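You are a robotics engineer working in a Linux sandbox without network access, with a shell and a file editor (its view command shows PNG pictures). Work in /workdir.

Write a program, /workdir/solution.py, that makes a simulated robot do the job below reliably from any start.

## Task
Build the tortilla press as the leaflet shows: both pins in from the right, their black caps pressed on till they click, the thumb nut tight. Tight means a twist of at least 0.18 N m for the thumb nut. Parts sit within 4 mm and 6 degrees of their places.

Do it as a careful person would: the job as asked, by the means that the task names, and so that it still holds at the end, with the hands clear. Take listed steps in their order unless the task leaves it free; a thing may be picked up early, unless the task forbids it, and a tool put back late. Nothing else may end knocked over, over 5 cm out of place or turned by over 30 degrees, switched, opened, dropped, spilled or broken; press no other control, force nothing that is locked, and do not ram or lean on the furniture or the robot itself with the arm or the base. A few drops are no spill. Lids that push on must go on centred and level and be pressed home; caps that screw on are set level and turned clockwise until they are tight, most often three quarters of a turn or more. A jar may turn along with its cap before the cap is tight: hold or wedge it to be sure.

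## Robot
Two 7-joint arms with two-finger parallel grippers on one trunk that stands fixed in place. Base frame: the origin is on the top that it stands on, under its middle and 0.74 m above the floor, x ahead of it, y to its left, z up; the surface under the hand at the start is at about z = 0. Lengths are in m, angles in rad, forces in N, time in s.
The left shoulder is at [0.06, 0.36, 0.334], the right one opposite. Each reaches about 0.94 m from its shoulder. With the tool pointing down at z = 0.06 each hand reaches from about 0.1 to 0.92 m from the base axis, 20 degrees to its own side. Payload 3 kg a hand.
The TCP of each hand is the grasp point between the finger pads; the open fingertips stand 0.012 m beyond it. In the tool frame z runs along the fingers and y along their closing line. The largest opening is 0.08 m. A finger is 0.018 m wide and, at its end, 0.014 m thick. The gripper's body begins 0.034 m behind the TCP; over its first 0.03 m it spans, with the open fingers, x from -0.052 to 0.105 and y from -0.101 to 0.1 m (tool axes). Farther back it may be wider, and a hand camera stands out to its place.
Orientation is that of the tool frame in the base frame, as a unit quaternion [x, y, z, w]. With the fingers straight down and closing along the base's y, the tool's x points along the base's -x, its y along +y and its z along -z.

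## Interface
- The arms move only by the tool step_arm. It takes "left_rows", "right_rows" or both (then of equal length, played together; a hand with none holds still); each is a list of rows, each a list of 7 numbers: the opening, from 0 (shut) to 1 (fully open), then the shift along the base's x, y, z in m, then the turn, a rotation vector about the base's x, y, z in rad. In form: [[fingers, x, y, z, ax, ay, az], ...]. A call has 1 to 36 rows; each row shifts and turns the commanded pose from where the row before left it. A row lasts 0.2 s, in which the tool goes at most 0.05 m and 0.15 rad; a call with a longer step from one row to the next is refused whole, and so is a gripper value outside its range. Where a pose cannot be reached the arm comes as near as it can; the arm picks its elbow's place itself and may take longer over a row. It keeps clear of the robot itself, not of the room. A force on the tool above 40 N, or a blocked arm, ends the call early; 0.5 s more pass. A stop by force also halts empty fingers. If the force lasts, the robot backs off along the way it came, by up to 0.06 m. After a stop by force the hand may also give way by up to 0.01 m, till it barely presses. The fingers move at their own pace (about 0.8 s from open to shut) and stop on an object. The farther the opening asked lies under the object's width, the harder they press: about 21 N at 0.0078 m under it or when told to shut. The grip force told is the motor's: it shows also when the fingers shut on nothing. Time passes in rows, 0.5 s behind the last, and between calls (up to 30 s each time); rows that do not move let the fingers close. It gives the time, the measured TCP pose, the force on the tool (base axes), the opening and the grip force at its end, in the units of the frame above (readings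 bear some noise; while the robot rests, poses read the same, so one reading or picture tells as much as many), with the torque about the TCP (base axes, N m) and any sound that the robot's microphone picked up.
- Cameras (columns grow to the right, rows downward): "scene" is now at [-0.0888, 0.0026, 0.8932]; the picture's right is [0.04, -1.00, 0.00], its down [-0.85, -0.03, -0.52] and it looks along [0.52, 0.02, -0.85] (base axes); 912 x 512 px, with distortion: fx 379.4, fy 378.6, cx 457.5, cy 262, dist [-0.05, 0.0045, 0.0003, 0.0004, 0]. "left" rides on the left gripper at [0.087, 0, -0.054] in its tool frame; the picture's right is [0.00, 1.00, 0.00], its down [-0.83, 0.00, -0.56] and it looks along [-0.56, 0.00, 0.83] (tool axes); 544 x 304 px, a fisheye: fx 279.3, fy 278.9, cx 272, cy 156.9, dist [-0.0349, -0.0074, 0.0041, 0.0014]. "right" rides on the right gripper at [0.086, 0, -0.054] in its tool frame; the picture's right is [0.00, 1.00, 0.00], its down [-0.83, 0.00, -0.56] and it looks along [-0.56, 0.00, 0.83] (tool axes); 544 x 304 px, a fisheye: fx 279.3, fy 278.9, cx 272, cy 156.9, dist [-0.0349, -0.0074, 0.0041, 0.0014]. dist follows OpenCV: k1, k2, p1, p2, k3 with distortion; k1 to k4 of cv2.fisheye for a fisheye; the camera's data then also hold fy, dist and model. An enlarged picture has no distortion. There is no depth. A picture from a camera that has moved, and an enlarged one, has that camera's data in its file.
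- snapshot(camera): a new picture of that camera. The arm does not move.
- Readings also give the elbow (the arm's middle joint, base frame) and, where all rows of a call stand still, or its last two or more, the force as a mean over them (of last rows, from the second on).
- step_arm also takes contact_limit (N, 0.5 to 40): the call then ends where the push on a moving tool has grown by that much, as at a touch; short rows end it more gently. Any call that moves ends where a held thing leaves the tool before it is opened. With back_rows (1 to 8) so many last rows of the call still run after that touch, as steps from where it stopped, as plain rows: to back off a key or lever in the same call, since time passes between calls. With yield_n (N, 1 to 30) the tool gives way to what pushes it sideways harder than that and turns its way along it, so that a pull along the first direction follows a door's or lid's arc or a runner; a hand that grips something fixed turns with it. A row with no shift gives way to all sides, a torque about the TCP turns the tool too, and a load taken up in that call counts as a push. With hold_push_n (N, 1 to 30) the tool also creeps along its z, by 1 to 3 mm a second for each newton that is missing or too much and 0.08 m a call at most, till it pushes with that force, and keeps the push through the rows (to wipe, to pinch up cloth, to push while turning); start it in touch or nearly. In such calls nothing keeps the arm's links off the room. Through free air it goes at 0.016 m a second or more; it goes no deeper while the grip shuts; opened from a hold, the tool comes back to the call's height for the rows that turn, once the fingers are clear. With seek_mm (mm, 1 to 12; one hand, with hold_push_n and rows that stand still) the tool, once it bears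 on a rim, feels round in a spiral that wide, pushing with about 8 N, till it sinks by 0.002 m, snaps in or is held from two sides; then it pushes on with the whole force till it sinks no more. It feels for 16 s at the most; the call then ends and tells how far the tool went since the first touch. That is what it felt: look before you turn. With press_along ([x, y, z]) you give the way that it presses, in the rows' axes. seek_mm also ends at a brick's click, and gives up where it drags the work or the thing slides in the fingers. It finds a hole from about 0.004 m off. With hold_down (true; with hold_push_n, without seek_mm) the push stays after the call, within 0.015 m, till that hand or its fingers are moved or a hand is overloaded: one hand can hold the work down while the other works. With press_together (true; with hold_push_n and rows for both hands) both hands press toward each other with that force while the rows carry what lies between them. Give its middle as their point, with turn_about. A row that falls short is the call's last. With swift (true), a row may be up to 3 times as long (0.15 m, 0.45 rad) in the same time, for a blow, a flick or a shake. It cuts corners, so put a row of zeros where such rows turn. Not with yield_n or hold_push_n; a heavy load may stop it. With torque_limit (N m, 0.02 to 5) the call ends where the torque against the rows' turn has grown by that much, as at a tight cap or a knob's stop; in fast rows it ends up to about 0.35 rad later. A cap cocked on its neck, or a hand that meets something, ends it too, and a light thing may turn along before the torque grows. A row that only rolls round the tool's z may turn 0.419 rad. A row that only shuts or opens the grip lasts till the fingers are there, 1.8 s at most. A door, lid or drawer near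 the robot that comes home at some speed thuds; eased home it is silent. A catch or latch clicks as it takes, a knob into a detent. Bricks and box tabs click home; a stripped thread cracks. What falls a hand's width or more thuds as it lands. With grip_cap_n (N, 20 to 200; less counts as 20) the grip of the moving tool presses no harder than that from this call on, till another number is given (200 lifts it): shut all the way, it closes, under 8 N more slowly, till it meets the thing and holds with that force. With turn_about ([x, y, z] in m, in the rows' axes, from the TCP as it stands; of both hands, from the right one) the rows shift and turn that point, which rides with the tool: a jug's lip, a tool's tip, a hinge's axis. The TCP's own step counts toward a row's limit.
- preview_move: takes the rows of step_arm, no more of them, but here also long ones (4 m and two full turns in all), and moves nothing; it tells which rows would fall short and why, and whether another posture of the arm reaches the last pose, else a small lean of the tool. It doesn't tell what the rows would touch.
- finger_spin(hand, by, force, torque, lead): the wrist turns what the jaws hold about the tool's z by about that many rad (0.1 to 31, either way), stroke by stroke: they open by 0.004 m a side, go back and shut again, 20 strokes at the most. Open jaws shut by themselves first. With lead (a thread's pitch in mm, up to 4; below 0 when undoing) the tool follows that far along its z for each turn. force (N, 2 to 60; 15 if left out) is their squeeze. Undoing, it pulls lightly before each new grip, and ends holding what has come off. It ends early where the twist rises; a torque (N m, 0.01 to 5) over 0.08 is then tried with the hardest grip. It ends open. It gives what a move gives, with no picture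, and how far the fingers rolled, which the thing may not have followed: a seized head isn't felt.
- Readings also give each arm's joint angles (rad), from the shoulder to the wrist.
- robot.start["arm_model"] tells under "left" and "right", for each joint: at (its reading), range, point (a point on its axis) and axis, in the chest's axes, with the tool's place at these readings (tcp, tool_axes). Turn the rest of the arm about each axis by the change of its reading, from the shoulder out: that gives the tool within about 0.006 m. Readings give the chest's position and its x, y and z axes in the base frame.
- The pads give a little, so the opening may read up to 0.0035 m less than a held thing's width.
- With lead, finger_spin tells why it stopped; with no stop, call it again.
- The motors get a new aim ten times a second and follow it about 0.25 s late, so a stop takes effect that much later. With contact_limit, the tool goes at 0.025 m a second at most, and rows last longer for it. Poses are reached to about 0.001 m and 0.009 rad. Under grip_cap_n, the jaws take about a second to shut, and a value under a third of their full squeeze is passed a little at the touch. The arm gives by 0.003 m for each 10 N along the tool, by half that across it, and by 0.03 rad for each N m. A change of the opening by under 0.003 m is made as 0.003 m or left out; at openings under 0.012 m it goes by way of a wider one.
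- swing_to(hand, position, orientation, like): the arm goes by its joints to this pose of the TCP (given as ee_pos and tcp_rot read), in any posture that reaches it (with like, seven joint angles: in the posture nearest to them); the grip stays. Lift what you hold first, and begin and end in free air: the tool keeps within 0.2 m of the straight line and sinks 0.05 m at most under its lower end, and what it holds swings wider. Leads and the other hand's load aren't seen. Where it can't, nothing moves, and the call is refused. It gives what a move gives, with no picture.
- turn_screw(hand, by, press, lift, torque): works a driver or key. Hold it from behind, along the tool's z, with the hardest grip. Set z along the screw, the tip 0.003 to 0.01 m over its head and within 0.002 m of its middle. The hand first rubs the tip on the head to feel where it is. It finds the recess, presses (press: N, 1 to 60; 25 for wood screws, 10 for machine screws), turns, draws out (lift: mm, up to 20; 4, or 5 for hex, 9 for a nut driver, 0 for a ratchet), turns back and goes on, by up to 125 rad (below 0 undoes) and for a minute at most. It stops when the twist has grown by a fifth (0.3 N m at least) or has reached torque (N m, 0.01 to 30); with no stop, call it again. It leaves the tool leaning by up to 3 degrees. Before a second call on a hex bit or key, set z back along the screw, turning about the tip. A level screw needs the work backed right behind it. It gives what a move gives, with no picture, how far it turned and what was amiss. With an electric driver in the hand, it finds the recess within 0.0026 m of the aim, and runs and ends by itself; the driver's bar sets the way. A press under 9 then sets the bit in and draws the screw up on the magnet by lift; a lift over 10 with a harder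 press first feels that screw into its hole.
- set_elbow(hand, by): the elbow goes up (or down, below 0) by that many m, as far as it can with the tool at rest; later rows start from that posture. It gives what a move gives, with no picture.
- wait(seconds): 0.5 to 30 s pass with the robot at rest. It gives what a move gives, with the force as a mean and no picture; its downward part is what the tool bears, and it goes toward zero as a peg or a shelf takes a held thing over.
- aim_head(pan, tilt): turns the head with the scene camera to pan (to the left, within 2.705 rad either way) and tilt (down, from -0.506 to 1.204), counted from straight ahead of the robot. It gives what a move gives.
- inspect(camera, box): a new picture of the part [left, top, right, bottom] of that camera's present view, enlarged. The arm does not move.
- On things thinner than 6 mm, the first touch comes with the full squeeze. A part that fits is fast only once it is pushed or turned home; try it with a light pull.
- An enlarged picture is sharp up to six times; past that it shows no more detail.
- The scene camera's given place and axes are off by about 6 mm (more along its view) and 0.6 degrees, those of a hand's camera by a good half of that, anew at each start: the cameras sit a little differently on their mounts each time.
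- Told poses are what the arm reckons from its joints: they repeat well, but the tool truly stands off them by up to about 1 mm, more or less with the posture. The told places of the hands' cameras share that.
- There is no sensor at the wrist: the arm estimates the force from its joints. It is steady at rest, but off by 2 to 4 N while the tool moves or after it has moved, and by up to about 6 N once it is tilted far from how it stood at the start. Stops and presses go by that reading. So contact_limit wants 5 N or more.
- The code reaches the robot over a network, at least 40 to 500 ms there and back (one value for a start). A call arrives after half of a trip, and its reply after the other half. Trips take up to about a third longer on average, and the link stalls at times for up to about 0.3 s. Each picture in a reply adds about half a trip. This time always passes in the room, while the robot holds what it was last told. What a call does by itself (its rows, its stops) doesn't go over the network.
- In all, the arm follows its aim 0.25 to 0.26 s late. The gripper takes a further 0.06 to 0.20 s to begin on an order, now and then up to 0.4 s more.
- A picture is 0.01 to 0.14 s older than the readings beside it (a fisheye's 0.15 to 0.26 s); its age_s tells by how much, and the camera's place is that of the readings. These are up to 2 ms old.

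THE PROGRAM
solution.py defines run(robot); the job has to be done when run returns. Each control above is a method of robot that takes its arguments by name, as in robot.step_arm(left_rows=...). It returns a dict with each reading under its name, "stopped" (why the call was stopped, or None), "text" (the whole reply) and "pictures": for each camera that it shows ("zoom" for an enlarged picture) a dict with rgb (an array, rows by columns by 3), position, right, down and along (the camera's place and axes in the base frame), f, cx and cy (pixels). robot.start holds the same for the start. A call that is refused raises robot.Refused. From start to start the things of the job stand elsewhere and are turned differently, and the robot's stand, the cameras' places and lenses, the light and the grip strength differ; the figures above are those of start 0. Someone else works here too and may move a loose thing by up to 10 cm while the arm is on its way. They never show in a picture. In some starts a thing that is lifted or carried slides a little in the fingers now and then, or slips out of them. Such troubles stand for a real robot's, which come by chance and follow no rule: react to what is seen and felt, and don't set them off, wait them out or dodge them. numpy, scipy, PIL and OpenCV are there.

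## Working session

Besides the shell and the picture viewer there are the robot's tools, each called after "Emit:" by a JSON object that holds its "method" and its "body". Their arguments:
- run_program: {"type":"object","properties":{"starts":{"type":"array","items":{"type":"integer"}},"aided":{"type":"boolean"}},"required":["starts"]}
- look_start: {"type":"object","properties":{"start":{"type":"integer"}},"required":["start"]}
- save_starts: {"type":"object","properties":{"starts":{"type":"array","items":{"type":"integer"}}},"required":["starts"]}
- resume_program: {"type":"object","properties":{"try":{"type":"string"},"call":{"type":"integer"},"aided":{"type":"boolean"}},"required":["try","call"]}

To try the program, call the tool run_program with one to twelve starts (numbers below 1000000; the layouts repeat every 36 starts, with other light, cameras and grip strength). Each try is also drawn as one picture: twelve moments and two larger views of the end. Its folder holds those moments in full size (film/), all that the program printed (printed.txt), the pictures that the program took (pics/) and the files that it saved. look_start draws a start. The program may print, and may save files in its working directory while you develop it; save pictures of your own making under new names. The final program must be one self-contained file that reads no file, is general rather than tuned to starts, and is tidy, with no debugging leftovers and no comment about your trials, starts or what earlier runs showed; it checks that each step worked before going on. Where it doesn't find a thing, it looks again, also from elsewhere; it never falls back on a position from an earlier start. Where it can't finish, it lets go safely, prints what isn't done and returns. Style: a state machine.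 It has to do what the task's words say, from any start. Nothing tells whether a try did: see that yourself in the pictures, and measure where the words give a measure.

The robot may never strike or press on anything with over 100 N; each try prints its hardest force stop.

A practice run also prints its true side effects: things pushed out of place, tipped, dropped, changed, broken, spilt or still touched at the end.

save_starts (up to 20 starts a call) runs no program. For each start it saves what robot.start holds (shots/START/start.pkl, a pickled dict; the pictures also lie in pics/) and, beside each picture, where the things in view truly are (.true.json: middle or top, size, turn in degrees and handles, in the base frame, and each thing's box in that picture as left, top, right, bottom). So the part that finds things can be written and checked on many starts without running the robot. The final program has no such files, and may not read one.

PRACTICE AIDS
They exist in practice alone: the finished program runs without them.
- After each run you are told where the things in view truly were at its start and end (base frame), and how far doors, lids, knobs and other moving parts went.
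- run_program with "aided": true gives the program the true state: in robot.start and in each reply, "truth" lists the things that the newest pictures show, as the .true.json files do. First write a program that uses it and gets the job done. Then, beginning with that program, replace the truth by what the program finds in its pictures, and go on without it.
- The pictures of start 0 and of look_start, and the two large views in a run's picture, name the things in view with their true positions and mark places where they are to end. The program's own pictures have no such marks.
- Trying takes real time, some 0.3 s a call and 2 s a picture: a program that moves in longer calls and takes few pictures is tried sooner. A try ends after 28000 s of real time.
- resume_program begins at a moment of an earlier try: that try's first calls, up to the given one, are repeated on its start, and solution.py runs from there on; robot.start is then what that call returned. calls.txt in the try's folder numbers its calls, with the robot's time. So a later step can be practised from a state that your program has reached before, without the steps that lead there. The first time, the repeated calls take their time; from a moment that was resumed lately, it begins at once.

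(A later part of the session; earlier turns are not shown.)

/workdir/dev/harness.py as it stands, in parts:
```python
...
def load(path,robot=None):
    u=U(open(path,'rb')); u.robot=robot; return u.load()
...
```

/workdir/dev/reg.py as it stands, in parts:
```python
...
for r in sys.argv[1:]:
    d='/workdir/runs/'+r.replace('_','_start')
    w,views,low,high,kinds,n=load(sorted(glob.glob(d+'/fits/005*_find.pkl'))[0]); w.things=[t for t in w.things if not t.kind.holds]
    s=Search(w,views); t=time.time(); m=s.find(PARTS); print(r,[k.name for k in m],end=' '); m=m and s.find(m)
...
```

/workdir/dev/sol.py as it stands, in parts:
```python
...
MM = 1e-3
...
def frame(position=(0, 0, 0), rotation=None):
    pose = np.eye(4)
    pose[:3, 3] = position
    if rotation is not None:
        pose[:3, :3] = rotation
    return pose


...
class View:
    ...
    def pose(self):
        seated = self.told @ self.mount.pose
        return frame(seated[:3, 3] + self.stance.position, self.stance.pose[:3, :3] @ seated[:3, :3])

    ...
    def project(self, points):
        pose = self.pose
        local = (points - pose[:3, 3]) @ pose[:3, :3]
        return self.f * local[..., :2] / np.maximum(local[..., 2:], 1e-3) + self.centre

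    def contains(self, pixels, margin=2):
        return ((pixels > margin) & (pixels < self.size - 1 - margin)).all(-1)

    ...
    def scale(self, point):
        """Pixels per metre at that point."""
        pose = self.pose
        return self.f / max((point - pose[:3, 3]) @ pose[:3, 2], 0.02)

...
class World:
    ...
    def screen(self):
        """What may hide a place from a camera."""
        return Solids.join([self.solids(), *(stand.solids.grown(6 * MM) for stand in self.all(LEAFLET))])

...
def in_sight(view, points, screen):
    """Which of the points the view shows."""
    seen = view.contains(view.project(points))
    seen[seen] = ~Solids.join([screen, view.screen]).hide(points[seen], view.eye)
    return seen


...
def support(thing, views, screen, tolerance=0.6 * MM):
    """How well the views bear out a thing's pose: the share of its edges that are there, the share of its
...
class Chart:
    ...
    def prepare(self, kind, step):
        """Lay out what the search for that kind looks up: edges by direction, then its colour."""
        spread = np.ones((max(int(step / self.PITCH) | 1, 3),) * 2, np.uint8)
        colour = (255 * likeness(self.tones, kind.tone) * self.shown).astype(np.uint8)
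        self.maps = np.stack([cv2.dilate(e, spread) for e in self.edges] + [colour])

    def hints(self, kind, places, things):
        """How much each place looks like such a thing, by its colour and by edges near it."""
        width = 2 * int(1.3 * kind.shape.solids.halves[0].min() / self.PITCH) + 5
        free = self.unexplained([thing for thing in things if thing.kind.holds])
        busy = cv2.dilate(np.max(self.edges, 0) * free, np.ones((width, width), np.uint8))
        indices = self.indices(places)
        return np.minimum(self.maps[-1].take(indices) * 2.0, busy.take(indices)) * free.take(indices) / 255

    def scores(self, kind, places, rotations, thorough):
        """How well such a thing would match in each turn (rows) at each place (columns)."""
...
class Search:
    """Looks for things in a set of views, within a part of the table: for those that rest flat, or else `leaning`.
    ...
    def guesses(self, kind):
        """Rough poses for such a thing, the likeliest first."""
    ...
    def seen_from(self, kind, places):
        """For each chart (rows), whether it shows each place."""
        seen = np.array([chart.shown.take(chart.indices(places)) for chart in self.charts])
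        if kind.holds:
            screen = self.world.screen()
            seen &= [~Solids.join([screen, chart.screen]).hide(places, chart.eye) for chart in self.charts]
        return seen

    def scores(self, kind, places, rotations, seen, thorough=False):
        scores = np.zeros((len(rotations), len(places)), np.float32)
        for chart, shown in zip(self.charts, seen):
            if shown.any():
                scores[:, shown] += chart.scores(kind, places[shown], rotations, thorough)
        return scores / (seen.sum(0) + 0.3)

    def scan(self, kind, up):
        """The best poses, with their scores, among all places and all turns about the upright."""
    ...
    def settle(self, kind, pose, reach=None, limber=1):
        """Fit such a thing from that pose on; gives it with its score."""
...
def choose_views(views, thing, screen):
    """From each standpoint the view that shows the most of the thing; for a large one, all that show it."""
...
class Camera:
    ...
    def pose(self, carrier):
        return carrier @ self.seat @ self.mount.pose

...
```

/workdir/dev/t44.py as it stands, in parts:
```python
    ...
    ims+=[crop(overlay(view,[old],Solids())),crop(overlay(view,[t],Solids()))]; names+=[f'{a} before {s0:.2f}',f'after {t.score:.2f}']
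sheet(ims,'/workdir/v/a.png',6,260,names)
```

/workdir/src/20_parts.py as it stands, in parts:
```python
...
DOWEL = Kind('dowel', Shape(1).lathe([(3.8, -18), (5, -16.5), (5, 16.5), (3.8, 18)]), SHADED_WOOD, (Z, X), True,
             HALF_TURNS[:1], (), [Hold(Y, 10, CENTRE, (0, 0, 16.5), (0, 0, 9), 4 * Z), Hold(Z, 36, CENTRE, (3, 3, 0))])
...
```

```bash
cd /workdir && cat src/40_find.py
```

```text
# ---------------------------------------------------------------- finding things

TONE_SPREAD = np.array([0.085, 0.085, 0.45], np.float32)
DIRECTIONS, GUESSES = 8, 25
SURE, LIKELY, PLAIN, FAINT = 0.68, 0.6, 0.5, 0.4
LOCKED = 1e-5
TABLE = (0.12, -0.5), (0.82, 0.54)


def tones(colours):
    """Redness, blueness and brightness of colours, on log scales."""
    logs = np.log(colours)
    return np.stack([logs[..., 0] - logs[..., 1], logs[..., 2] - logs[..., 1], logs.mean(-1)], -1)


def likeness(measured, tone):
    if tone is None:
        return np.ones(measured.shape[:-1])
    tone = np.float32(tone)
    misfit = (measured - tone) / np.maximum(TONE_SPREAD, 0.35 * np.abs(tone))
    return np.exp(-0.5 * np.einsum('...i,...i', misfit, misfit))


def tones_at(view, points):
    return tones(view.colours(view.project(points)[:, None], 2)[:, 0])


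def in_sight(view, points, screen):
    """Which of the points the view shows."""
    seen = view.contains(view.project(points))
    seen[seen] = ~Solids.join([screen, view.screen]).hide(points[seen], view.eye)
    return seen


def edges_found(thing, view, screen, tolerance=0.6 * MM):
    """How many of the thing's edge points the view bears out, and how many it should show."""
    traced = trace(view, thing, Solids.join([screen, view.screen]))
    if len(traced.points) < 8:
        return 0, 0
    points = apply(thing.pose, traced.points)
    span = max(tolerance * view.scale(points.mean(0)), 1.2)
    offsets, strengths = find_edges(view, view.project(points), traced.normals, 2 * span)
    weights = np.where(traced.outer, 1, 0.5)
    return strengths * np.exp(-0.5 * (offsets / span) ** 2) @ weights, weights.sum()


def support(thing, views, screen, tolerance=0.6 * MM):
    """How well the views bear out a thing's pose: the share of its edges that are there, the share of its
    body that has its colour, and from how many standpoints it is wholly seen."""
    edges, colours, shares = [], [], Counter()
    core = apply(thing.pose, thing.shape.core)
    for view in views:
        seen = in_sight(view, core, screen)
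        found, expected = edges_found(thing, view, screen, tolerance)
        if seen.any() and expected:
            edges.append(seen.mean() * found / expected)
            colours.append(seen.mean() * likeness(tones_at(view, core[seen]) - view.white, thing.kind.tone).mean())
            shares[id(view.stance)] += seen.mean()
    total = max(shares.total(), 1e-6)
    return sum(edges) / total, sum(colours) / total, sum(min(share, 1) for share in shares.values())


class Chart:
    """The views from one standpoint, laid flat on the table like a map."""

    PITCH = 1.25 * MM

    def __init__(self, views, low, high):
        self.eye, self.white, self.screen = views[0].eye, views[0].white, views[0].screen
        self.low, self.size = low, np.ceil((high - low) / self.PITCH).astype(int)
        image = np.full((*self.size[::-1], 3), 60, np.float32)
        shown = np.zeros(self.size[::-1], np.uint8)
        for view in sorted(views, key=lambda v: v.f):
            lens = np.array([[view.f, 0, view.centre[0]], [0, view.f, view.centre[1]], [0, 0, 1]])
            ground = np.array([self.PITCH * X, self.PITCH * Y, np.r_[low, 0] - view.eye]).T
            warp = partial(cv2.warpPerspective, M=lens @ view.pose[:3, :3].T @ ground, dsize=tuple(self.size),
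                           flags=cv2.INTER_LINEAR | cv2.WARP_INVERSE_MAP, borderMode=cv2.BORDER_TRANSPARENT)
            warp(cv2.GaussianBlur(view.rgb.astype(np.float32), (5, 5), 1) + BLACK_LEVEL, dst=image)
            warp(np.ones(view.size[::-1], np.uint8), dst=shown)
        self.shown = cv2.erode(shown, np.ones((5, 5)), borderValue=0) > 0
        self.tones = (tones(cv2.blur(image, (3, 3))) - self.white).astype(np.float32)
        mixed = cv2.transform(np.log(image), TONES.T)
        across, down = (cv2.Sobel(mixed, -1, *order, scale=0.25) for order in ((1, 0), (0, 1)))
        total = np.ones((1, 3), np.float32)
        xx, xy, yy = (cv2.transform(a * b, total) for a, b in ((across, across), (across, down), (down, down)))
        strength = (xx + yy) / (xx + yy + (2 * EDGE_CONTRAST) ** 2) * self.shown * 255
        direction = np.round(np.arctan2(2 * xy, xx - yy) / (2 * np.pi) * DIRECTIONS).astype(np.int8) % DIRECTIONS
        sharp = [(strength * (direction == k)).astype(np.uint8) for k in range(DIRECTIONS)]
        self.edges = [np.maximum(sharp[k], np.maximum(sharp[k - 1], sharp[(k + 1) % DIRECTIONS]) // 4 * 3)
                      for k in range(DIRECTIONS)]

    def cells(self, points):
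        """Where points appear on the chart."""
        flat = self.eye[:2] + (points[..., :2] - self.eye[:2]) * self.eye[2] / (self.eye[2] - points[..., 2:])
        return (flat - self.low) / self.PITCH

    def indices(self, points):
        cells = np.clip(np.round(self.cells(points)), 0, self.size - 1).astype(np.int32)
        return cells[..., 0] + cells[..., 1] * self.size[0]

    def unexplained(self, things):
        """The part of the chart that is shown and isn't taken up by these things."""
        mask = self.shown.astype(np.uint8)
        for thing in things:
            for hull in thing.shape.hulls:
                cells = np.round(self.cells(apply(thing.pose, hull))).astype(np.int32)
                cv2.fillConvexPoly(mask, cv2.convexHull(cells), 0)
        return mask

    def prepare(self, kind, step):
        """Lay out what the search for that kind looks up: edges by direction, then its colour."""
        spread = np.ones((max(int(step / self.PITCH) | 1, 3),) * 2, np.uint8)
        colour = (255 * likeness(self.tones, kind.tone) * self.shown).astype(np.uint8)
        self.maps = np.stack([cv2.dilate(e, spread) for e in self.edges] + [colour])

    def hints(self, kind, places, things):
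        """How much each place looks like such a thing, by its colour and by edges near it."""
        width = 2 * int(1.3 * kind.shape.solids.halves[0].min() / self.PITCH) + 5
        free = self.unexplained([thing for thing in things if thing.kind.holds])
        busy = cv2.dilate(np.max(self.edges, 0) * free, np.ones((width, width), np.uint8))
        indices = self.indices(places)
        return np.minimum(self.maps[-1].take(indices) * 2.0, busy.take(indices)) * free.take(indices) / 255

    def scores(self, kind, places, rotations, thorough):
        """How well such a thing would match in each turn (rows) at each place (columns)."""
        middle, indices = places.mean(0), self.indices(places)[:, None]
        scores = []
        for rotation in rotations:
            pose = frame(middle, rotation)
            if not (thorough and scores):
                eye = apply(inverse(pose), self.eye)
                local, tangents, _ = kind.shape.outline(eye)
                keep = np.arange(0, len(local), max(1, len(local) // (140 if thorough else 36)))
                if thorough:
                    lifted = local[keep] + 0.4 * MM * unit(eye - local[keep])
                    keep = keep[~kind.shape.solids.grown(-0.15 * MM).hide(lifted, eye)]
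                local = np.concatenate([local[keep], local[keep] + MM * tangents[keep], kind.shape.core[::2], [0 * Z]])
            cells = self.cells(apply(pose, local))
            edge, ahead, core = np.split(cells[:-1] - cells[-1], [len(keep), 2 * len(keep)])
            layers = np.round((np.arctan2(*(ahead - edge).T[::-1]) / np.pi + 0.5) * DIRECTIONS) % DIRECTIONS
            layers = np.r_[layers, np.full(len(core), DIRECTIONS)]
            columns, rows = np.round(np.concatenate([edge, core])).T
            offsets = (columns + (rows + layers * self.size[1]) * self.size[0]).astype(np.int32)
            weights = np.repeat(np.float32([0.7 / len(edge), 0.3 / len(core)]) / 255, [len(edge), len(core)])
            scores.append(self.maps.take(indices + offsets, mode='clip') @ weights)
        return np.array(scores)


class Search:
    """Looks for things in a set of views, within a part of the table: for those that rest flat, or else `leaning`.
    `tips` are poses that are tried in any case."""

    def __init__(self, world, views, low=TABLE[0], high=TABLE[1], doubt=LOCKED, leaning=False, tips=()):
        self.world, self.views, self.low, self.high = world, views, np.array(low), np.array(high)
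        self.doubt, self.leaning, self.tips = doubt, leaning, tips

    @cached_property
    def charts(self):
        standpoints = {}
        for view in self.views:
            standpoints.setdefault(id(view.stance), []).append(view)
        return [Chart(group, self.low - 0.17, self.high + 0.17) for group in standpoints.values()]

    def places(self, kind, up):
        """Where the middle of such a thing could be, resting on the table or on what is known."""
        xs, ys = (np.arange(a, b, kind.step) for a, b in zip(self.low, self.high))
        grid = np.stack([*np.meshgrid(xs, ys), np.zeros((len(ys), len(xs)))], -1)
        heights = np.zeros(grid.shape[:2], int)
        for thing in self.world.things:
            if kind.holds:
                for pose, half in zip(thing.solids.poses, thing.solids.halves):
                    inside = (np.abs((grid - pose[:3, 3]) @ pose[:3, :2]) < half[:2]).all(-1)
                    if pose[2, 2] > 0.99:
                        heights[inside] = np.maximum(heights[inside], round((pose[2, 3] + half[2]) / (2 * MM)))
        width = 2 * int(0.7 * kind.radius / kind.step) + 1
        places = []
        if self.doubt > MM:
            return np.concatenate([grid.reshape(-1, 3) + Z * self.doubt * k for k in (-1.5, 0, 1.5)])
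        for level in np.unique(heights[heights < 30]):
            near = cv2.dilate((heights == level).astype(np.uint8), np.ones((width, width), np.uint8)) > 0
            lift = kind.resting(up, Z * 2 * MM * level, 0)[:3, 3]
            places.append(grid[(near | self.leaning) & (heights * 2 * MM <= lift[2] + MM)] + lift)
        return np.concatenate(places)

    def guesses(self, kind):
        """Rough poses for such a thing, the likeliest first."""
        for chart in self.charts:
            chart.prepare(kind, kind.step)
        ups = kind.leans if self.leaning else kind.rests
        rough = sorted((guess for up in ups for guess in self.scan(kind, up)), key=lambda guess: -guess[0])
        for chart in self.charts:
            chart.prepare(kind, kind.step / 3)
        fine = sorted((self.sharpen(kind, pose) for _, pose in rough[:GUESSES]), key=lambda guess: -guess[0])
        distinct = []
        for _, pose in fine:
            if all(np.abs(step_between(pose, other) / np.repeat([kind.step, 0.3], 3)).max() > 1 for other in distinct):
                distinct.append(pose)
        return distinct

    def seen_from(self, kind, places):
        """For each chart (rows), whether it shows each place."""
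        seen = np.array([chart.shown.take(chart.indices(places)) for chart in self.charts])
        if kind.holds:
            screen = self.world.screen()
            seen &= [~Solids.join([screen, chart.screen]).hide(places, chart.eye) for chart in self.charts]
        return seen

    def scores(self, kind, places, rotations, seen, thorough=False):
        scores = np.zeros((len(rotations), len(places)), np.float32)
        for chart, shown in zip(self.charts, seen):
            if shown.any():
                scores[:, shown] += chart.scores(kind, places[shown], rotations, thorough)
        return scores / (seen.sum(0) + 0.3)

    def scan(self, kind, up):
        """The best poses, with their scores, among all places and all turns about the upright."""
        flat = kind.corners - np.outer(kind.corners @ up, up)
        count = int(np.ceil(2 * np.pi * np.linalg.norm(flat, axis=1).max() / (1.5 * kind.step)))
        yaws = np.arange(1 if kind.turned and up[2] else count) * 2 * np.pi / count
        if any(abs(up @ twin[:3, :3] @ up - 1) < 1e-6 for twin in kind.twins[1:]):
            yaws = yaws[yaws < np.pi]
        rotations = [kind.resting(up, 0 * Z, yaw)[:3, :3] for yaw in yaws]
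        places = self.places(kind, up)
        hints = np.array([chart.hints(kind, places, self.world.things) if kind.holds else np.ones(len(places))
                          for chart in self.charts])
        places, hints = places[hints.max(0) > 0.5], hints[:, hints.max(0) > 0.5]
        tile = np.clip(0.8 * kind.step / np.ptp(kind.corners @ up), 0.05, 0.3) if kind.holds else 0.3
        tiles = np.round(places / (tile, tile, 0.02)) @ (1, 100, 10000)
        for label in np.unique(tiles):
            group = places[tiles == label]
            seen = self.seen_from(kind, group)
            keep = (hints[:, tiles == label] * seen).sum(0) > 0.5 * np.maximum(seen.sum(0), 1)
            scores = self.scores(kind, group[keep], rotations, seen[:, keep])
            for _ in range(3):
                if scores.max(initial=0) > 0.2:
                    turned, i = np.unravel_index(scores.argmax(), scores.shape)
                    yield scores[turned, i], frame(group[keep][i], rotations[turned])
                    scores[:, np.linalg.norm(group[keep, :2] - group[keep][i, :2], axis=1) < 3 * kind.step] = 0

    def sharpen(self, kind, pose):
        """The best pose close to a rough one, with its score."""
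        offsets = np.arange(-4, 5) * kind.step / 3
        lowest = apply(pose, kind.corners)[:, 2].min()
        lifts = [k * 6 * MM for k in (0, -1, -2, 1) if k == 0 or kind.holds and lowest + k * 6 * MM > -MM]
        places = pose[:3, 3] + np.stack(np.meshgrid(offsets, offsets, lifts), -1).reshape(-1, 3)
        yaws = [0] if kind.turned and abs(pose[2, 2]) > 0.9 else offsets[[4, 1, 2, 3, 5, 6, 7]] * 1.3 / kind.radius
        rotations = [turn(Z * yaw) @ pose[:3, :3] for yaw in yaws]
        seen = self.seen_from(kind, pose[None, :3, 3]).repeat(len(places), 1)
        scores = self.scores(kind, places, rotations, seen, True)
        turned, i = np.unravel_index(scores.argmax(), scores.shape)
        return scores[turned, i], frame(places[i], rotations[turned])

    def settle(self, kind, pose, reach=None, limber=1):
        """Fit such a thing from that pose on; gives it with its score."""
        screen = self.world.solids()
        thing = Thing(kind, pose)
        views = choose_views(self.views, thing, screen)
        matches, reach = [Match(view, thing) for view in views], reach or 0.5 * kind.step + 2 * MM
        thing.believe((0.02, 0.02, self.doubt), (self.doubt, self.doubt, 10 * DEG))
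        fit(matches, [thing], screen, reach * np.array([1, 0.7]))
        if kind.holds:
            thing.believe(3 * MM, limber * 12 * DEG * min(1, 25 * MM / kind.radius))
        fit(matches, [thing], screen, reach * np.array([0.6, 0.4, 0.28, 0.2]))
        return self.rated(thing)

    def rated(self, thing):
        world, kind = self.world, thing.kind
        screen = world.screen() if kind.holds else world.solids()
        edges, colour, worth = support(thing, choose_views(self.views, thing, screen), screen,
                                       max(MM, 0.009 * kind.radius))
        thing.score = edges * min(1, 0.5 + colour) * min(1, 0.6 + 0.25 * worth)
        if kind.holds:
            core = apply(thing.pose, thing.shape.core)
            clash = (world.solids().distances(core).min(0) < -MM) | (core[:, 2] < -MM)
            seated = any(np.linalg.norm(seat[:3, 3] - thing.position) < 4 * MM for seat in world.seats(kind))
            thing.score += 0.22 * seated - world.distrust(thing)
            thing.score *= clash.mean() <= (0.55 if seated else 0)
        return thing

    def polished(self, thing):
        """The best fit among the thing, its look-alikes and some leaning poses."""
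        kind, best = thing.kind, thing
        others = [thing.pose @ alike for alike in kind.lookalikes]
        if kind.holds and thing.score < SURE:
            others += [nudged(thing.pose, np.r_[0, 0, MM, 22 * DEG * axis]) for axis in (X, Y, -X, -Y)]
        for pose in others:
            other = self.settle(kind, pose, limber=2)
            best = other if other.score > best.score else best
        again = self.settle(kind, best.pose, 2 * MM, limber=2)
        return again if again.score > best.score - 0.03 else best

    def candidates(self, kind):
        """Fitted poses for such a thing: in the seats that are made for it, and wherever else it seems to be."""
        seats = [*self.world.seats(kind), *self.tips]
        found = [self.settle(kind, seat, 2 * MM) for seat in seats]
        if sum(thing.score > SURE for thing in found) < self.wanted.count(kind):
            for pose in self.guesses(kind):
                found.append(self.settle(kind, pose))
                sure = [thing.position for thing in found if thing.score > SURE]
                apart = sum(all(np.linalg.norm(p - q) > 10 * MM for q in sure[:i]) for i, p in enumerate(sure))
                if len(found) >= len(seats) + (3 if apart >= self.wanted.count(kind) else 8 if kind.holds else 4):
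                    break
        return found

    def find(self, kinds, least=SURE):
        """Look for these things and add to the world those that score that much; gives the kinds that weren't
        found. The candidates that are left over stay in `leads`."""
        self.wanted, self.leads = list(kinds), []
        for kind in dict.fromkeys(kinds):
            self.leads = self.accept(self.leads + self.candidates(kind), SURE)
        self.leads = self.accept(self.leads, least)
        return self.wanted

    def accept(self, pool, least):
        """Take the best candidates into the world, as far as they score that much; gives the others."""
        while pool := sorted((c for c in pool if c.kind in self.wanted and c.score > 0.2), key=lambda c: c.score):
            best = pool[-1]
            if best.score < least - 0.2:
                break
            if not best.fitted:
                pool[-1] = self.polished(best)
                pool[-1].fitted = True
            elif best.score < least:
                break
            else:
                self.world.things.append(best)
                self.wanted.remove(best.kind)
                reach = best.kind.radius + 0.03
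                pool = [self.rated(c) if np.linalg.norm(c.position - best.position) < reach + c.kind.radius else c
                        for c in pool[:-1]]
        return pool


def choose_views(views, thing, screen):
    """From each standpoint the view that shows the most of the thing; for a large one, all that show it."""
    core = apply(thing.pose, thing.shape.core)
    best = {}
    for view in views:
        share = view.contains(view.project(core), 6).mean()
        key = id(view.stance) if thing.kind.radius < 0.07 else id(view)
        if share > 0.2 and (share, view.f) > best.get(key, (0, 0))[:2]:
            best[key] = share, view.f, view
    return [view for _, _, view in best.values() if in_sight(view, core, screen).mean() > 0.2]


def sight_base(views, low, high):
    """Where the press base seems to be to a camera whose seat isn't known yet; None if it isn't seen."""
    search = Search(World(), views, low, high, doubt=8 * MM)
    fits = [search.settle(BASE, shifted(pose, share * (views[0].eye - pose[:3, 3])))
            for pose in search.guesses(BASE)[:4] for share in (-0.01, 0, 0.01)]
    best = max(fits, key=lambda thing: thing.score, default=None)
    return search.polished(best) if best and best.score > PLAIN else None


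def calibrate(views, fixtures, reaches, sightings=()):
    """Adjust the cameras' seats and the places of flat fixtures until all views agree.

    `sightings` tell for some views where they showed the first fixture; the fit starts from there."""
    for thing in fixtures:
        thing.pose = thing.kind.resting(Z, thing.position * (1, 1, 0), np.arctan2(*thing.pose[1::-1, 0]))
        thing.believe((0.02, 0.02, 0.1 * MM), (0.02 * DEG, 0.02 * DEG, 2 * DEG))
    for view, seen in sightings:
        change = fixtures[0].pose @ inverse(seen)
        view.stance.pose = frame(view.stance.position + apply(change, view.eye) - view.eye,
                                 change[:3, :3] @ view.stance.pose[:3, :3])
    matches = [Match(view, thing) for thing in fixtures for view in choose_views(views, thing, Solids())]
    free = {id(e): e for view, thing in matches for e in (thing, view.mount, view.stance)}
    fit(matches, list(free.values()), Solids(), np.array(reaches) * MM)


def take_white(views, base):
    """Note the tone in which each camera shows the top of the press base."""
    points = apply(base.pose, np.mgrid[-80:81:20, -60:61:20, 33:34].reshape(3, -1).T * MM)
    for white in {id(view.white): view.white for view in views}.values():
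        samples = [tones_at(view, points[seen]) for view in views if view.white is white
                   for seen in [in_sight(view, points, Solids())] if seen.any()]
        if samples:
            white[:] = np.median(np.concatenate(samples), 0)
```

```bash
cd /workdir/dev && cat > t60.py <<'E'
import sys,glob; from harness import *
from dv import *
r,x,y,z=sys.argv[1],*map(float,sys.argv[2:5]); d='/workdir/runs/'+r.replace('_','_start'); P=np.array([x,y,z])*MM
crops=[];seen=set()
for f in sorted(glob.glob(d+'/fits/*_find.pkl')):
    w,views,low,high,kinds,n=load(f)
    for v in views:
        key=(round(v.f),*mm(v.eye).round(),*mm(v.pose[:3,2]).round())
        if key in seen: continue
        seen.add(key)
        p=v.project(P[None])[0]
        if v.contains(p[None],-5)[0] and (P-v.eye)@v.pose[:3,2]>0:
            h=int(v.scale(P)*0.04); im=cv2.getRectSubPix(v.rgb,(2*h,2*h),tuple(map(float,p)))
            im=cv2.resize((255*(im/255.)**.7).astype(np.uint8),(240,240),interpolation=cv2.INTER_CUBIC)
            vis=in_sight(v,P[None],w.screen())[0]
            cv2.putText(im,f'{f[-13:-9]} {vis} {v.scale(P)*MM:.1f}',(2,14),0,.5,(255,255,0)); crops.append(im)
            print(f[-13:-9],mm(v.eye),vis,round(v.scale(P)*MM,1))
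crops=crops[:20]
while len(crops)%5: crops.append(crops[0]*0)
cv2.imwrite('/workdir/v/a.png',np.vstack([np.hstack(crops[i:i+5]) for i in range(0,len(crops),5)])[...,::-1])
E
python3 t60.py 035_22 234 334 18; sed -n 596,612p ../runs/035_start22/log.txt | cut -c1-200;  sed -n 726,740p ../runs/035_start22/log.txt | cut -c1-200
```

```text
0013 [-91.1   7.6 899.6] True 1.7
0053 [-93.3   9.4 899.7] True 1.7
0053 [461.2 241.1 394.1] True 2.0
0053 [461.2 241.1 394.1] True 2.1
0059 [281.8 296.3 216.2] True 3.9
0059 [430.6 231.  148.3] True 2.8
0140 [585.8 419.1 229.8] True 1.1
0268 [-93.3   9.4 899.7] True 1.7
0274 [381.3 383.5 185.6] True 2.0
0274 [381.3 383.5 185.6] True 2.0
0475 [381.2 383.7 185.3] True 2.0
0514 [665.8 398.4 230.4] False 0.9
0620 [380.8 383.4 185.2] True 2.0
0667 [665.2 399.3 230. ] False 0.9
0795 [381.4 382.9 185.1] True 2.0
0840 [665.5 399.3 230.3] False 0.9
0910 [420.9 223.9 185. ] False 1.4
0910 [222.9 309.1 273.9] False 1.6
  #714 t1297 r swing_to  -> [473.  -74.9 162.6] F[-0.8  0.8  0. ] w26.2 
   find 1s  MISSING ['dowel'] leads dowel 0.61 [492 -56  34] dowel 0.52 [490 -57  35] dowel 0.50 [506 -57  35]
   find 1s  MISSING ['dowel'] leads dowel 0.61 [492 -56  34] dowel 0.47 [512 -56  36] dowel 0.47 [484 -78  57]
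   find 1s dowel 0.61 [492 -56  34]  
== #716 choose [right dowel] real 1296 cpu 260
   plan dowel [491.5 -56.4  33.9] 12s None
== #716 drag [right dowel] real 1308 cpu 272
  #717 t1315 r 1r [0. 0. 0.]  -> [473.  -75.  162.6] F[-0.9  0.9  0.1] w0.0 G15 
  #718 t1318 r swing_to  -> [492.7 -64.9  95.5] F[-1.4 -1.8  0.4] w0.0 G15 
  #720 t1321 r 6r [  0.   0. -40.]  -> [492.7 -64.5  55.5] F[-0.4 -0.7  0.3] w0.0 G15 
  #721 t1323 r 6r [  0.   0. -10.] {'contact_limit': 5} -> [492.9 -64.6  45.1] F[-0.7  0.   1. ] w0.0 G15 
  #722 t1324 r 1r [ 0.  0. -2.]  -> [492.8 -64.8  43.3] F[-1.4 -0.3  1.1] w0.0 G15 
  #723 t1326 r 9r [  9.1 -33.8   0. ] {'contact_limit': 12} -> [501.7 -98.   42.9] F[-1.5 -1.1 -0.5] w0.0 G15 
  #724 t1328 r 7r [  0.1 -15.7  57.9]  -> [ 502.2 -114.3  100.8] F[-0.9 -0.1  1.1] w0.0 G15 
== #724 search [right dowel] real 1322 cpu 273
  #725 t1330 r swing_to  -> [500.  -89.7 183.7] F[-1.7 -0.9 -0.2] w0.0 G15 
  #728 t1337 r swing_to  -> [473.2 -63.2 179.4] F[-0.4 -0.4  0.7] w0.0 G15 
   find 0s  MISSING ['dowel'] leads dowel 0.33 [717 533   5] dowel 0.30 [659 372   4] dowel 0.28 [659 384   3]
  #899 t1686 l swing_to  -> [661.1 225.  137.4] F[-0.4  1.4 -1.1] w0.0 G15 
  #902 t1694 l swing_to  -> [662.3 244.6 134.4] F[ 0.3  0.7 -1.7] w0.0 G16 
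   find 0s  MISSING ['dowel'] leads dowel 0.41 [660 227  11] dowel 0.41 [660 235  24] dowel 0.40 [660 215  18]
   find 0s  MISSING ['dowel'] leads dowel 0.30 [672 238  15] dowel 0.26 [674 235  10] dowel 0.25 [662 218   5]
   find 1s  MISSING ['dowel'] leads dowel 0.41 [660 226  15] dowel 0.41 [660 235  24] dowel 0.40 [660 215  18]
  #905 t1700 l swing_to  -> [338.2 259.  171.9] F[-0.8  0.9 -1. ] w0.0 G15 
  #908 t1707 l swing_to  -> [272.5 287.4 201.1] F[ 0.1  0.6 -1. ] w0.0 G16 
   find 0s dowel 0.70 [234 334  18]  
== #910 choose [right dowel] real 1585 cpu 318
   plan dowel [233.8 333.9  17.9] 3s right 2.5 g 1.0 (0, 1, 20, 0) pick 1.0/20 place 0.5/20  
== #910 approach [right dowel] real 1588 cpu 321
  #911 t1714 l swing_to  -> [419.4 360.4 420.4] F[-0.6 -0.9 -1.8] w0.0 G16 
  #913 t1716 r 1r [0. 0. 0.]  -> [ 420.3 -360.2  420.1] F[-2.   0.  -0.3] w26.0 
  #914 t1721 r swing_to  -> [474.4 112.8  96.8] F[-2.1  1.3  0. ] w26.0 
```

View /workdir/v/a.png

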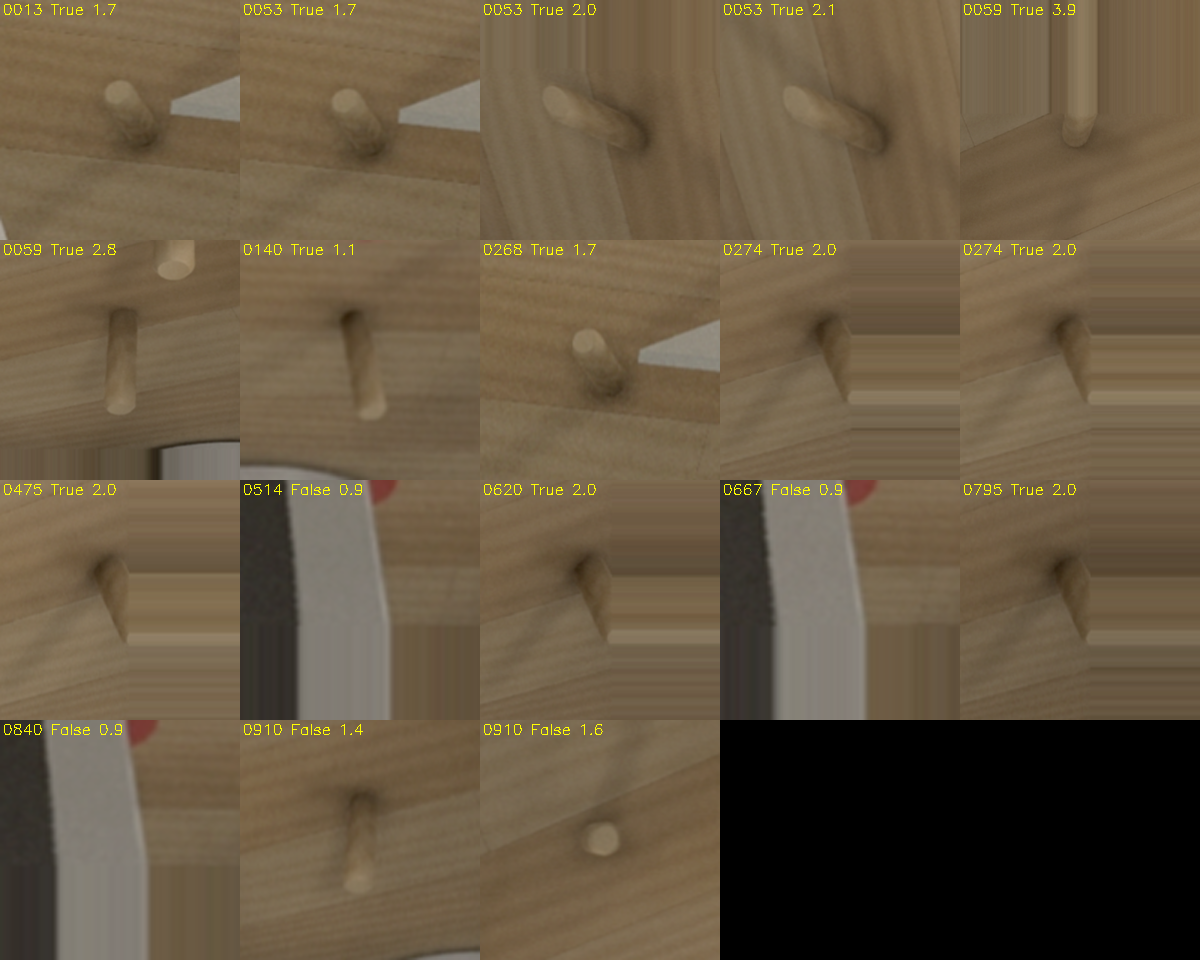

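```bash
cd /workdir/dev && cat > t61.py <<'E'
import sys,glob; from harness import *
r,x,y,z=sys.argv[1],*map(float,sys.argv[2:5]); d='/workdir/runs/'+r.replace('_','_start'); P=np.array([x,y,z])*MM
w,views,low,high,kinds,n=load(sorted(glob.glob(d+'/fits/005*_find.pkl'))[0])
w.things=[t for t in w.things if t.kind is not DOWEL]
print([t.kind.name for t in w.things])
s=Search(w,views); s.wanted=[DOWEL]*2
t=s.settle(DOWEL,frame(P)); print('true',t.score,mm(t.position),t.pose[:3,2].round(2)); sc=w.screen()
for v in choose_views(views,t,sc): print(mm(v.eye),np.round(support(t,[v],sc,MM),2))
for c in s.charts: c.prepare(DOWEL,DOWEL.step)
print('step',DOWEL.step,'hints',[c.hints(DOWEL,P[None],w.things).round(2) for c in s.charts],s.seen_from(DOWEL,P[None]).T)
print([c.scores(DOWEL,P[None],[np.eye(3)],False).round(2) for c in s.charts])
rough=sorted((g for up in DOWEL.rests for g in s.scan(DOWEL,up)),key=lambda g:-g[0])
print(len(rough),[(i,round(float(a),2)) for i,(a,p) in enumerate(rough) if np.linalg.norm(p[:2,3]-P[:2])<0.012])
for a,p in rough[:30]: print(round(float(a),2),mm(p[:3,3]).round(),round(p[2,2],1),end=' | ')
print()
for p in s.guesses(DOWEL)[:12]: t=s.settle(DOWEL,p); print(mm(p[:3,3]).round(),round(p[2,2],1),round(t.score,2),end=' | ')
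E
python3 t61.py 035_22 234 334 18; grep -n "DOWEL\b" ../src/20_parts.py
```

```text
['base', 'leaflet', 'pin board', 'post board', 'long pin', 'short pin', 'tall post', 'tall post', 'plate', 'lever', 'block', 'red grip', 'thumb nut', 'short post', 'cap', 'cap']
true 0.5177259503017755 [232.9 334.1  18. ] [0.01 0.   1.  ]
[-93.3   9.4 899.7] [0.55 0.78 0.85]
[461.2 241.1 394.1] [0.49 0.67 1.  ]
step 0.00301182063627898 hints [array([0.69]), array([0.]), array([0.73]), array([0.]), array([0.])] [[ True False  True False False]]
[array([[0.66]], dtype=float32), array([[0.]], dtype=float32), array([[0.6]], dtype=float32), array([[0.]], dtype=float32), array([[0.]], dtype=float32)]
497 [(8, 0.52), (43, 0.47), (111, 0.4), (129, 0.39)]
0.66 [295. 289.  18.] 1.0 | 0.54 [373.   3.  37.] 0.0 | 0.54 [421. 136.   5.] 0.0 | 0.54 [539. 138.   5.] 0.0 | 0.54 [412. 138.   5.] 0.0 | 0.53 [500. -93.   5.] 0.0 | 0.53 [563. -66.  37.] 0.0 | 0.53 [496. -66.  37.] 0.0 | 0.52 [234. 334.  18.] 1.0 | 0.52 [373.  48.  37.] 0.0 | 0.52 [352. 126.   5.] 0.0 | 0.51 [512. -81.   5.] 0.0 | 0.51 [487. -66.  37.] 0.0 | 0.51 [397. -78.   5.] 0.0 | 0.5 [319. 160.   5.] 0.0 | 0.5 [376. 431.   5.] 0.0 | 0.5 [352. 431.   5.] 0.0 | 0.5 [343. 138.   5.] 0.0 | 0.49 [373. 108.  37.] 0.0 | 0.49 [ 244. -476.    5.] 0.0 | 0.49 [352. 428.  11.] 0.0 | 0.48 [361. 431.   5.] 0.0 | 0.48 [319. 160.  11.] 0.0 | 0.48 [ 653. -265.    5.] 0.0 | 0.48 [ 650. -265.   11.] 0.0 | 0.48 [352. -78.   5.] 0.0 | 0.48 [376. 428.  11.] 0.0 | 0.48 [421. 132.  11.] 0.0 | 0.48 [ 626. -106.    5.] 0.0 | 0.48 [539. 132.  11.] 0.0 | 
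[295. 289.  18.] 1.0 0.62 | [421. 136.   5.] 0.0 0.38 | [564. -67.  31.] 0.0 0.38 | [372.   4.  31.] 0.0 0.0 | [372.  47.  31.] 0.0 0.0 | [412. 136.   5.] 0.0 0.36 | [399. -80.   5.] 0.0 0.38 | [537. 136.   5.] 0.0 0.35 | [233. 334.  18.] 1.0 0.52 | [494. -68.  31.] 0.0 0.4 | [490. -66.  37.] 0.0 0.44 | [498. -93.   5.] 0.0 0.33 | 188:DOWEL = Kind('dowel', Shape(1).lathe([(3.8, -18), (5, -16.5), (5, 16.5), (3.8, 18)]), SHADED_WOOD, (Z, X), True,
209:                   DOWEL: [placed(-120, y, 24) for y in (-45, -95)]}
228:    step('left dowel', DOWEL, placed(8, 38, 74), -Z, 18, 0, 'plate'),
229:    step('right dowel', DOWEL, placed(8, -38, 74), -Z, 18, 0, 'plate'),
```

```bash
cd /workdir && cat src/20_parts.py | sed -n 1,175p; cat src/35_world.py
```

```text
# ---------------------------------------------------------------- the kit

HALF_TURNS = [spin(axis, np.pi) for axis in (X, Y, Z)]
STEEPEST = 36 * DEG


class Kind:
    """What is known of one sort of thing.

    `tone` is its colour against that of the press base, `rests` the own directions that may
    point up, `twins` the turns that leave it the same (a `turned` thing may also spin round its z),
    `lookalikes` those that nearly do, and `holds` the faces by which the fingers may take it."""

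    def __init__(self, name, shape, tone, rests=(Z,), turned=False, twins=(), lookalikes=(), holds=(),
                 step=None):
        self.name, self.shape, self.tone, self.rests, self.turned = name, shape, tone, rests, turned
        self.twins, self.lookalikes, self.holds = [np.eye(4), *twins], lookalikes, holds
        self.seats = {}
        self.corners = np.concatenate(shape.hulls)
        self.radius = np.linalg.norm(self.corners, axis=1).max()
        self.step = step or np.clip(0.055 * self.radius + 2 * MM, 2.5 * MM, 10 * MM)

    def resting(self, up, position, yaw):
        """The pose in which the thing rests on a level surface at that position."""
        rotation = turn(Z * yaw) @ turn_onto(up, Z)
        return frame(position - Z * (self.corners @ up).min(), rotation)

    @cached_property
    def leans(self):
        """Own directions that may point up while the thing leans on something."""
        rests = np.array([twin[:3, :3] @ up for twin in [np.eye(4), *self.lookalikes] for up in self.rests])
        ups = np.array([turn(Z * roll * DEG) @ turn(Y * pitch * DEG) @ Z
                        for pitch in range(0, 181, 2) for roll in range(0, 1 if self.turned else 360, 3)])
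        slopes = np.arccos(np.clip(ups @ rests.T, -1, 1)).min(1)
        chosen = list(self.rests)
        for up in ups[np.argsort(slopes, kind='stable')[:(slopes < STEEPEST).sum()]]:
            alike = np.concatenate([np.array(chosen) @ twin[:3, :3] for twin in self.twins])
            if np.abs((alike - up) @ self.corners.T).max(1).min() > 2 * self.step:
                chosen.append(up)
        return chosen[len(self.rests):]

    @cached_property
    def symmetries(self):
        spins = [spin(Z, angle * DEG) for angle in range(0, 360 if self.turned else 1, 15)]
        return np.array([twin @ each for twin in self.twins for each in spins])

    def levelled(self, pose):
        """The same pose, but with the y of a turned thing level."""
        across = np.cross(Z, pose[:3, 2])
        if not self.turned or np.linalg.norm(across) < 1e-3:
            return pose
        return frame(pose[:3, 3], np.array([np.cross(unit(across), pose[:3, 2]), unit(across), pose[:3, 2]]).T)

    def matched(self, pose, near):
        """Of the poses in which the thing is the same as in this one, that which is nearest to another."""
        options = [pose @ twin for twin in self.twins]
        if self.turned:
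            options = [frame(o[:3, 3], turn_onto(near[:3, 2], o[:3, 2]) @ near[:3, :3]) for o in options]
        return min(options, key=lambda option: np.linalg.norm(step_between(option, near)[3:]))

    def misfit(self, pose, wanted):
        """How far such a thing is from where it is wanted: distance and angle."""
        step = step_between(pose, self.matched(wanted, pose))
        return np.linalg.norm(step[:3]), np.linalg.norm(step[3:])


class Hold:
    """A pair of faces, `width` apart along the axis, with their middle and half size.
    The pads are best set at `aim`, and may be as far as `slide` from it. Given in mm.
    A `spare` hold is for when the others cannot be got at."""

    def __init__(self, axis, width, middle, half, aim=None, slide=0 * Z, spare=False):
        self.axis, self.width, self.slide, self.spare = axis, width * MM, slide * MM, spare
        self.middle, self.half = np.array(middle) * MM, np.maximum(half, 0.6) * MM
        self.aim = self.middle if aim is None else np.array(aim) * MM

    def covers(self, points):
        return (np.abs(points - self.middle) <= self.half).all(1)


def base_shape():
    shape = Shape(4).box((-125, 125), (-85, 85), (0, 32))
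    shape.spacing = 1
    for side in (-1, 1):
        shape.square_hole(np.array([102.3, 68 * side, 32]), 17).square_hole(np.array([-98, 23.5 * side, 32]), 17)
    return shape


def post_board_shape():
    shape = Shape(6).box((-165, 165), (-130, 130), (0, 6)).box((60, 100), (-115, 115), (6, 26))
    return shape.square_hole(np.array([80, -90, 26]), 18.8).square_hole(np.array([80, -30, 26]), 18.8)


def pin_board_shape():
    shape = Shape(6).box((-165, 165), (-140, 140), (0, 6)).box((-135, -105), (-115, -25), (6, 18))
    for x, y in ((130, 70), (130, -60), (75, 0), (75, -60)):
        shape.box((x - 8, x + 8), (y - 3, y + 3), (6, 18), drawn=False)
        for side in (-1, 1):
            shape.box((x + 4.6 * side, x + 8 * side), (y - 3, y + 3), (18, 23), drawn=False)
    return shape.hole(np.array([-120, -45, 18]), Z, 11).hole(np.array([-120, -95, 18]), Z, 11)


def leaflet_shape():
    shape = Shape(10).box((-191, 0), (-210.5, 210.5), (0, 2))
    shape.include(Shape(10).box((-3, 0), (-210.5, 210.5), (0, 296)), (-2, 0, 5), turn(-30 * DEG * Y))
    for side in (-1, 1):
        shape.box((-185, -70), (136 * side, 144 * side), (2, 110), drawn=False)
        shape.box((-170, -120), (136 * side, 144 * side), (110, 200), drawn=False)
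    return shape


def post_shape(depth, height, hole_height):
    shape = Shape(1.6).box((-13, 13), (-depth / 2, depth / 2), (-height / 2, height / 2))
    shape.box((-8, 8), (-8, 8), (-height / 2 - 18, -height / 2))
    for side in (-1, 1):
        shape.hole(np.array([0, side * depth / 2, hole_height - height / 2]), Y * side, 8.9)
    return shape


def tenon_holds(height):
    return [Hold(axis, 16, (0, 0, -height / 2 - 9), (8, 8, 9) * (1 - axis), (0, 0, -height / 2 - 14), 3 * Z, True)
            for axis in (X, Y)]


def plate_shape():
    shape = Shape(3).box((-90, 63.4), (-75, 75), (-10, 10)).box((63.4, 90), (-55, 55), (-10, 10))
    shape.box((-31.3, -1.3), (-70, 70), (10, 32))
    for side in (-1, 1):
        shape.hole(np.array([-16.3, 38 * side, 32]), Z, 10.6).hole(np.array([78, 55 * side, 0]), Y * side, 8.9)
    return shape


def pin_shape(length):
    tip, head = -length / 2, length / 2 - 12
    return Shape(1.6).lathe([(2, tip - 0.7), (4, tip + 2.3), (4, head), (9, head), (9, head + 11), (8, head + 12)])


def block_shape():
    shape = Shape(2).box((-14, 14), (-55, 55), (-7, 7))
    for side, face in itertools.product((-1, 1), repeat=2):
        shape.hole(np.array([0, 38 * side, 7 * face]), Z * face, 11)
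    return shape


def lever_shape():
    shape = Shape(4).box((-116.8, 116.8), (-11, 11), (-11, 11))
    shape.spacing = 1.5
    shape.lathe([(3.8, 11), (3.8, 51.3), (2.8, 52.3)], (102.7, 0))
    return shape.hole(np.array([-104.1, 11, 0]), Y, 8.9).hole(np.array([-104.1, -11, 0]), -Y, 8.9)


def tube_shape(profile, bore):
    """A tube whose ends are alike; the profile is that of its upper end."""
    shape = Shape(1.3).lathe([(radius, -height) for radius, height in profile[::-1]] + profile)
    return shape.hole(Z * profile[-1][1], Z, bore).hole(-Z * profile[-1][1], -Z, bore)


LIGHT_WOOD, SHADED_WOOD = (0, 0, -0.2), (0, -0.02, -0.45)
DARK_WOOD, RED_WOOD = (0.12, 0.06, -0.83), (0.24, -0.02, -0.6)
GREY, PAPER, STEEL = (-0.21, 0.3, -0.28), (-0.15, 0.24, -0.05), (-0.16, 0.26, -0.2)
BLACK, RED, BRASS = (-0.16, 0.3, -0.98), (0.75, 0.2, -0.8), (0.09, -0.65, -0.7)
CENTRE = (0, 0, 0)
QUARTER_TURN = [spin(Z, np.pi / 2)]
BASE = Kind('base', base_shape(), None, step=4 * MM)
POST_BOARD = Kind('post board', post_board_shape(), GREY, lookalikes=HALF_TURNS[2:])
PIN_BOARD = Kind('pin board', pin_board_shape(), GREY, lookalikes=HALF_TURNS[2:])
LEAFLET = Kind('leaflet', leaflet_shape(), PAPER, step=6 * MM)
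TALL_POST = Kind('tall post', post_shape(22, 82, 68), DARK_WOOD, (Z, X, Y), False, HALF_TURNS[2:], QUARTER_TURN,
                 [Hold(X, 26, CENTRE, (0, 11, 41), (0, 0, 24), 12 * Z),
                  Hold(Y, 22, CENTRE, (13, 0, 41), (0, 0, 24), 12 * Z),
                  Hold(X, 26, CENTRE, (0, 11, 41), (0, 0, -15), 18 * Z, True),
                  Hold(Y, 22, CENTRE, (13, 0, 41), (0, 0, -15), 18 * Z, True), *tenon_holds(82)])
SHORT_POST = Kind('short post', post_shape(24, 28, 10), DARK_WOOD, (Z, X, Y, -Z), False, HALF_TURNS[2:], QUARTER_TURN,


class Thing(Estimate):
    """Something on the table."""

    def __init__(self, kind, pose):
        super().__init__(pose, kind.shape)
        self.kind, self.fitted, self.score = kind, False, 0.0

    @property
    def corners(self):
        return apply(self.pose, self.kind.corners)


class World:
    """The room's fixed obstacles, the things on the table, and the places where a thing was looked for in vain."""

    def __init__(self):
        self.room, self.things, self.misses = Solids(), [], []

    def solids(self, *ignored):
        return Solids.join([thing.solids for thing in self.things if thing not in ignored])

    def obstacles(self, *ignored):
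        return Solids.join([self.room, self.solids(*ignored)])

    def screen(self):
        """What may hide a place from a camera."""
        return Solids.join([self.solids(), *(stand.solids.grown(6 * MM) for stand in self.all(LEAFLET))])

    def distrust(self, thing):
        """A demerit for a thing at a place where it was missed before, or at a socket that is made for others."""
        sockets = [seat[:2, 3] for kind in (SHORT_POST, DOWEL) if not self.seats(thing.kind) for seat in self.seats(kind)]
        return 0.12 * (sum(np.linalg.norm(miss - thing.position) < 10 * MM for miss in self.misses)
                       + sum(np.linalg.norm(socket - thing.position[:2]) < 8 * MM for socket in sockets))

    @property
    def base(self):
        return self.all(BASE)[0]

    @property
    def press(self):
        return [self.base, *self.base.riders]

    def all(self, kind):
        return [thing for thing in self.things if thing.kind is kind]

    def level_under(self, thing, *ignored):
        """The height of the level surface that is nearest under the thing."""
        corners = thing.corners
        bottom = corners[:, 2].min()
        foot = corners[corners[:, 2] < bottom + 2 * MM].mean(0)
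        solids = self.solids(thing, *ignored)
        tops = solids.poses[:, 2, 3] + solids.halves[:, 2]
        under = (np.abs(solids.local(foot[None])[:, 0, :2]) < solids.halves[:, :2]).all(1)
        return tops[under & (solids.poses[:, 2, 2] > 0.99) & (tops < bottom + 3 * MM)].max(initial=0)

    def seats(self, kind):
        return [board.pose @ seat for board in self.things for seat in board.kind.seats.get(kind, ())]

    def at_rest(self, thing, doubt, *ignored):
        """The thing's pose set level on its surface or in its seat, if it's within `doubt` of that."""
        kind, pose = thing.kind, thing.pose
        up = pose[2, :3]
        if kind.turned and abs(up[2]) < 0.5:
            face, bottom = unit(up * (1, 1, 0)), -np.hypot(*kind.corners[:, :2].T).max()
        else:
            face = np.round(up)
            bottom = (kind.corners @ face).min()
        seats = [seat[2, 3] for seat in self.seats(kind) if np.linalg.norm(seat[:3, 3] - thing.position) < 8 * MM]
        height = seats[0] if seats else self.level_under(thing, *ignored) - bottom
        if angle_between(face, up) < doubt / max(kind.radius, 20 * MM) and abs(pose[2, 3] - height) < doubt:
            return frame((*pose[:2, 3], height), turn_onto(pose[:3, :3] @ face, Z) @ pose[:3, :3])
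        return pose
```

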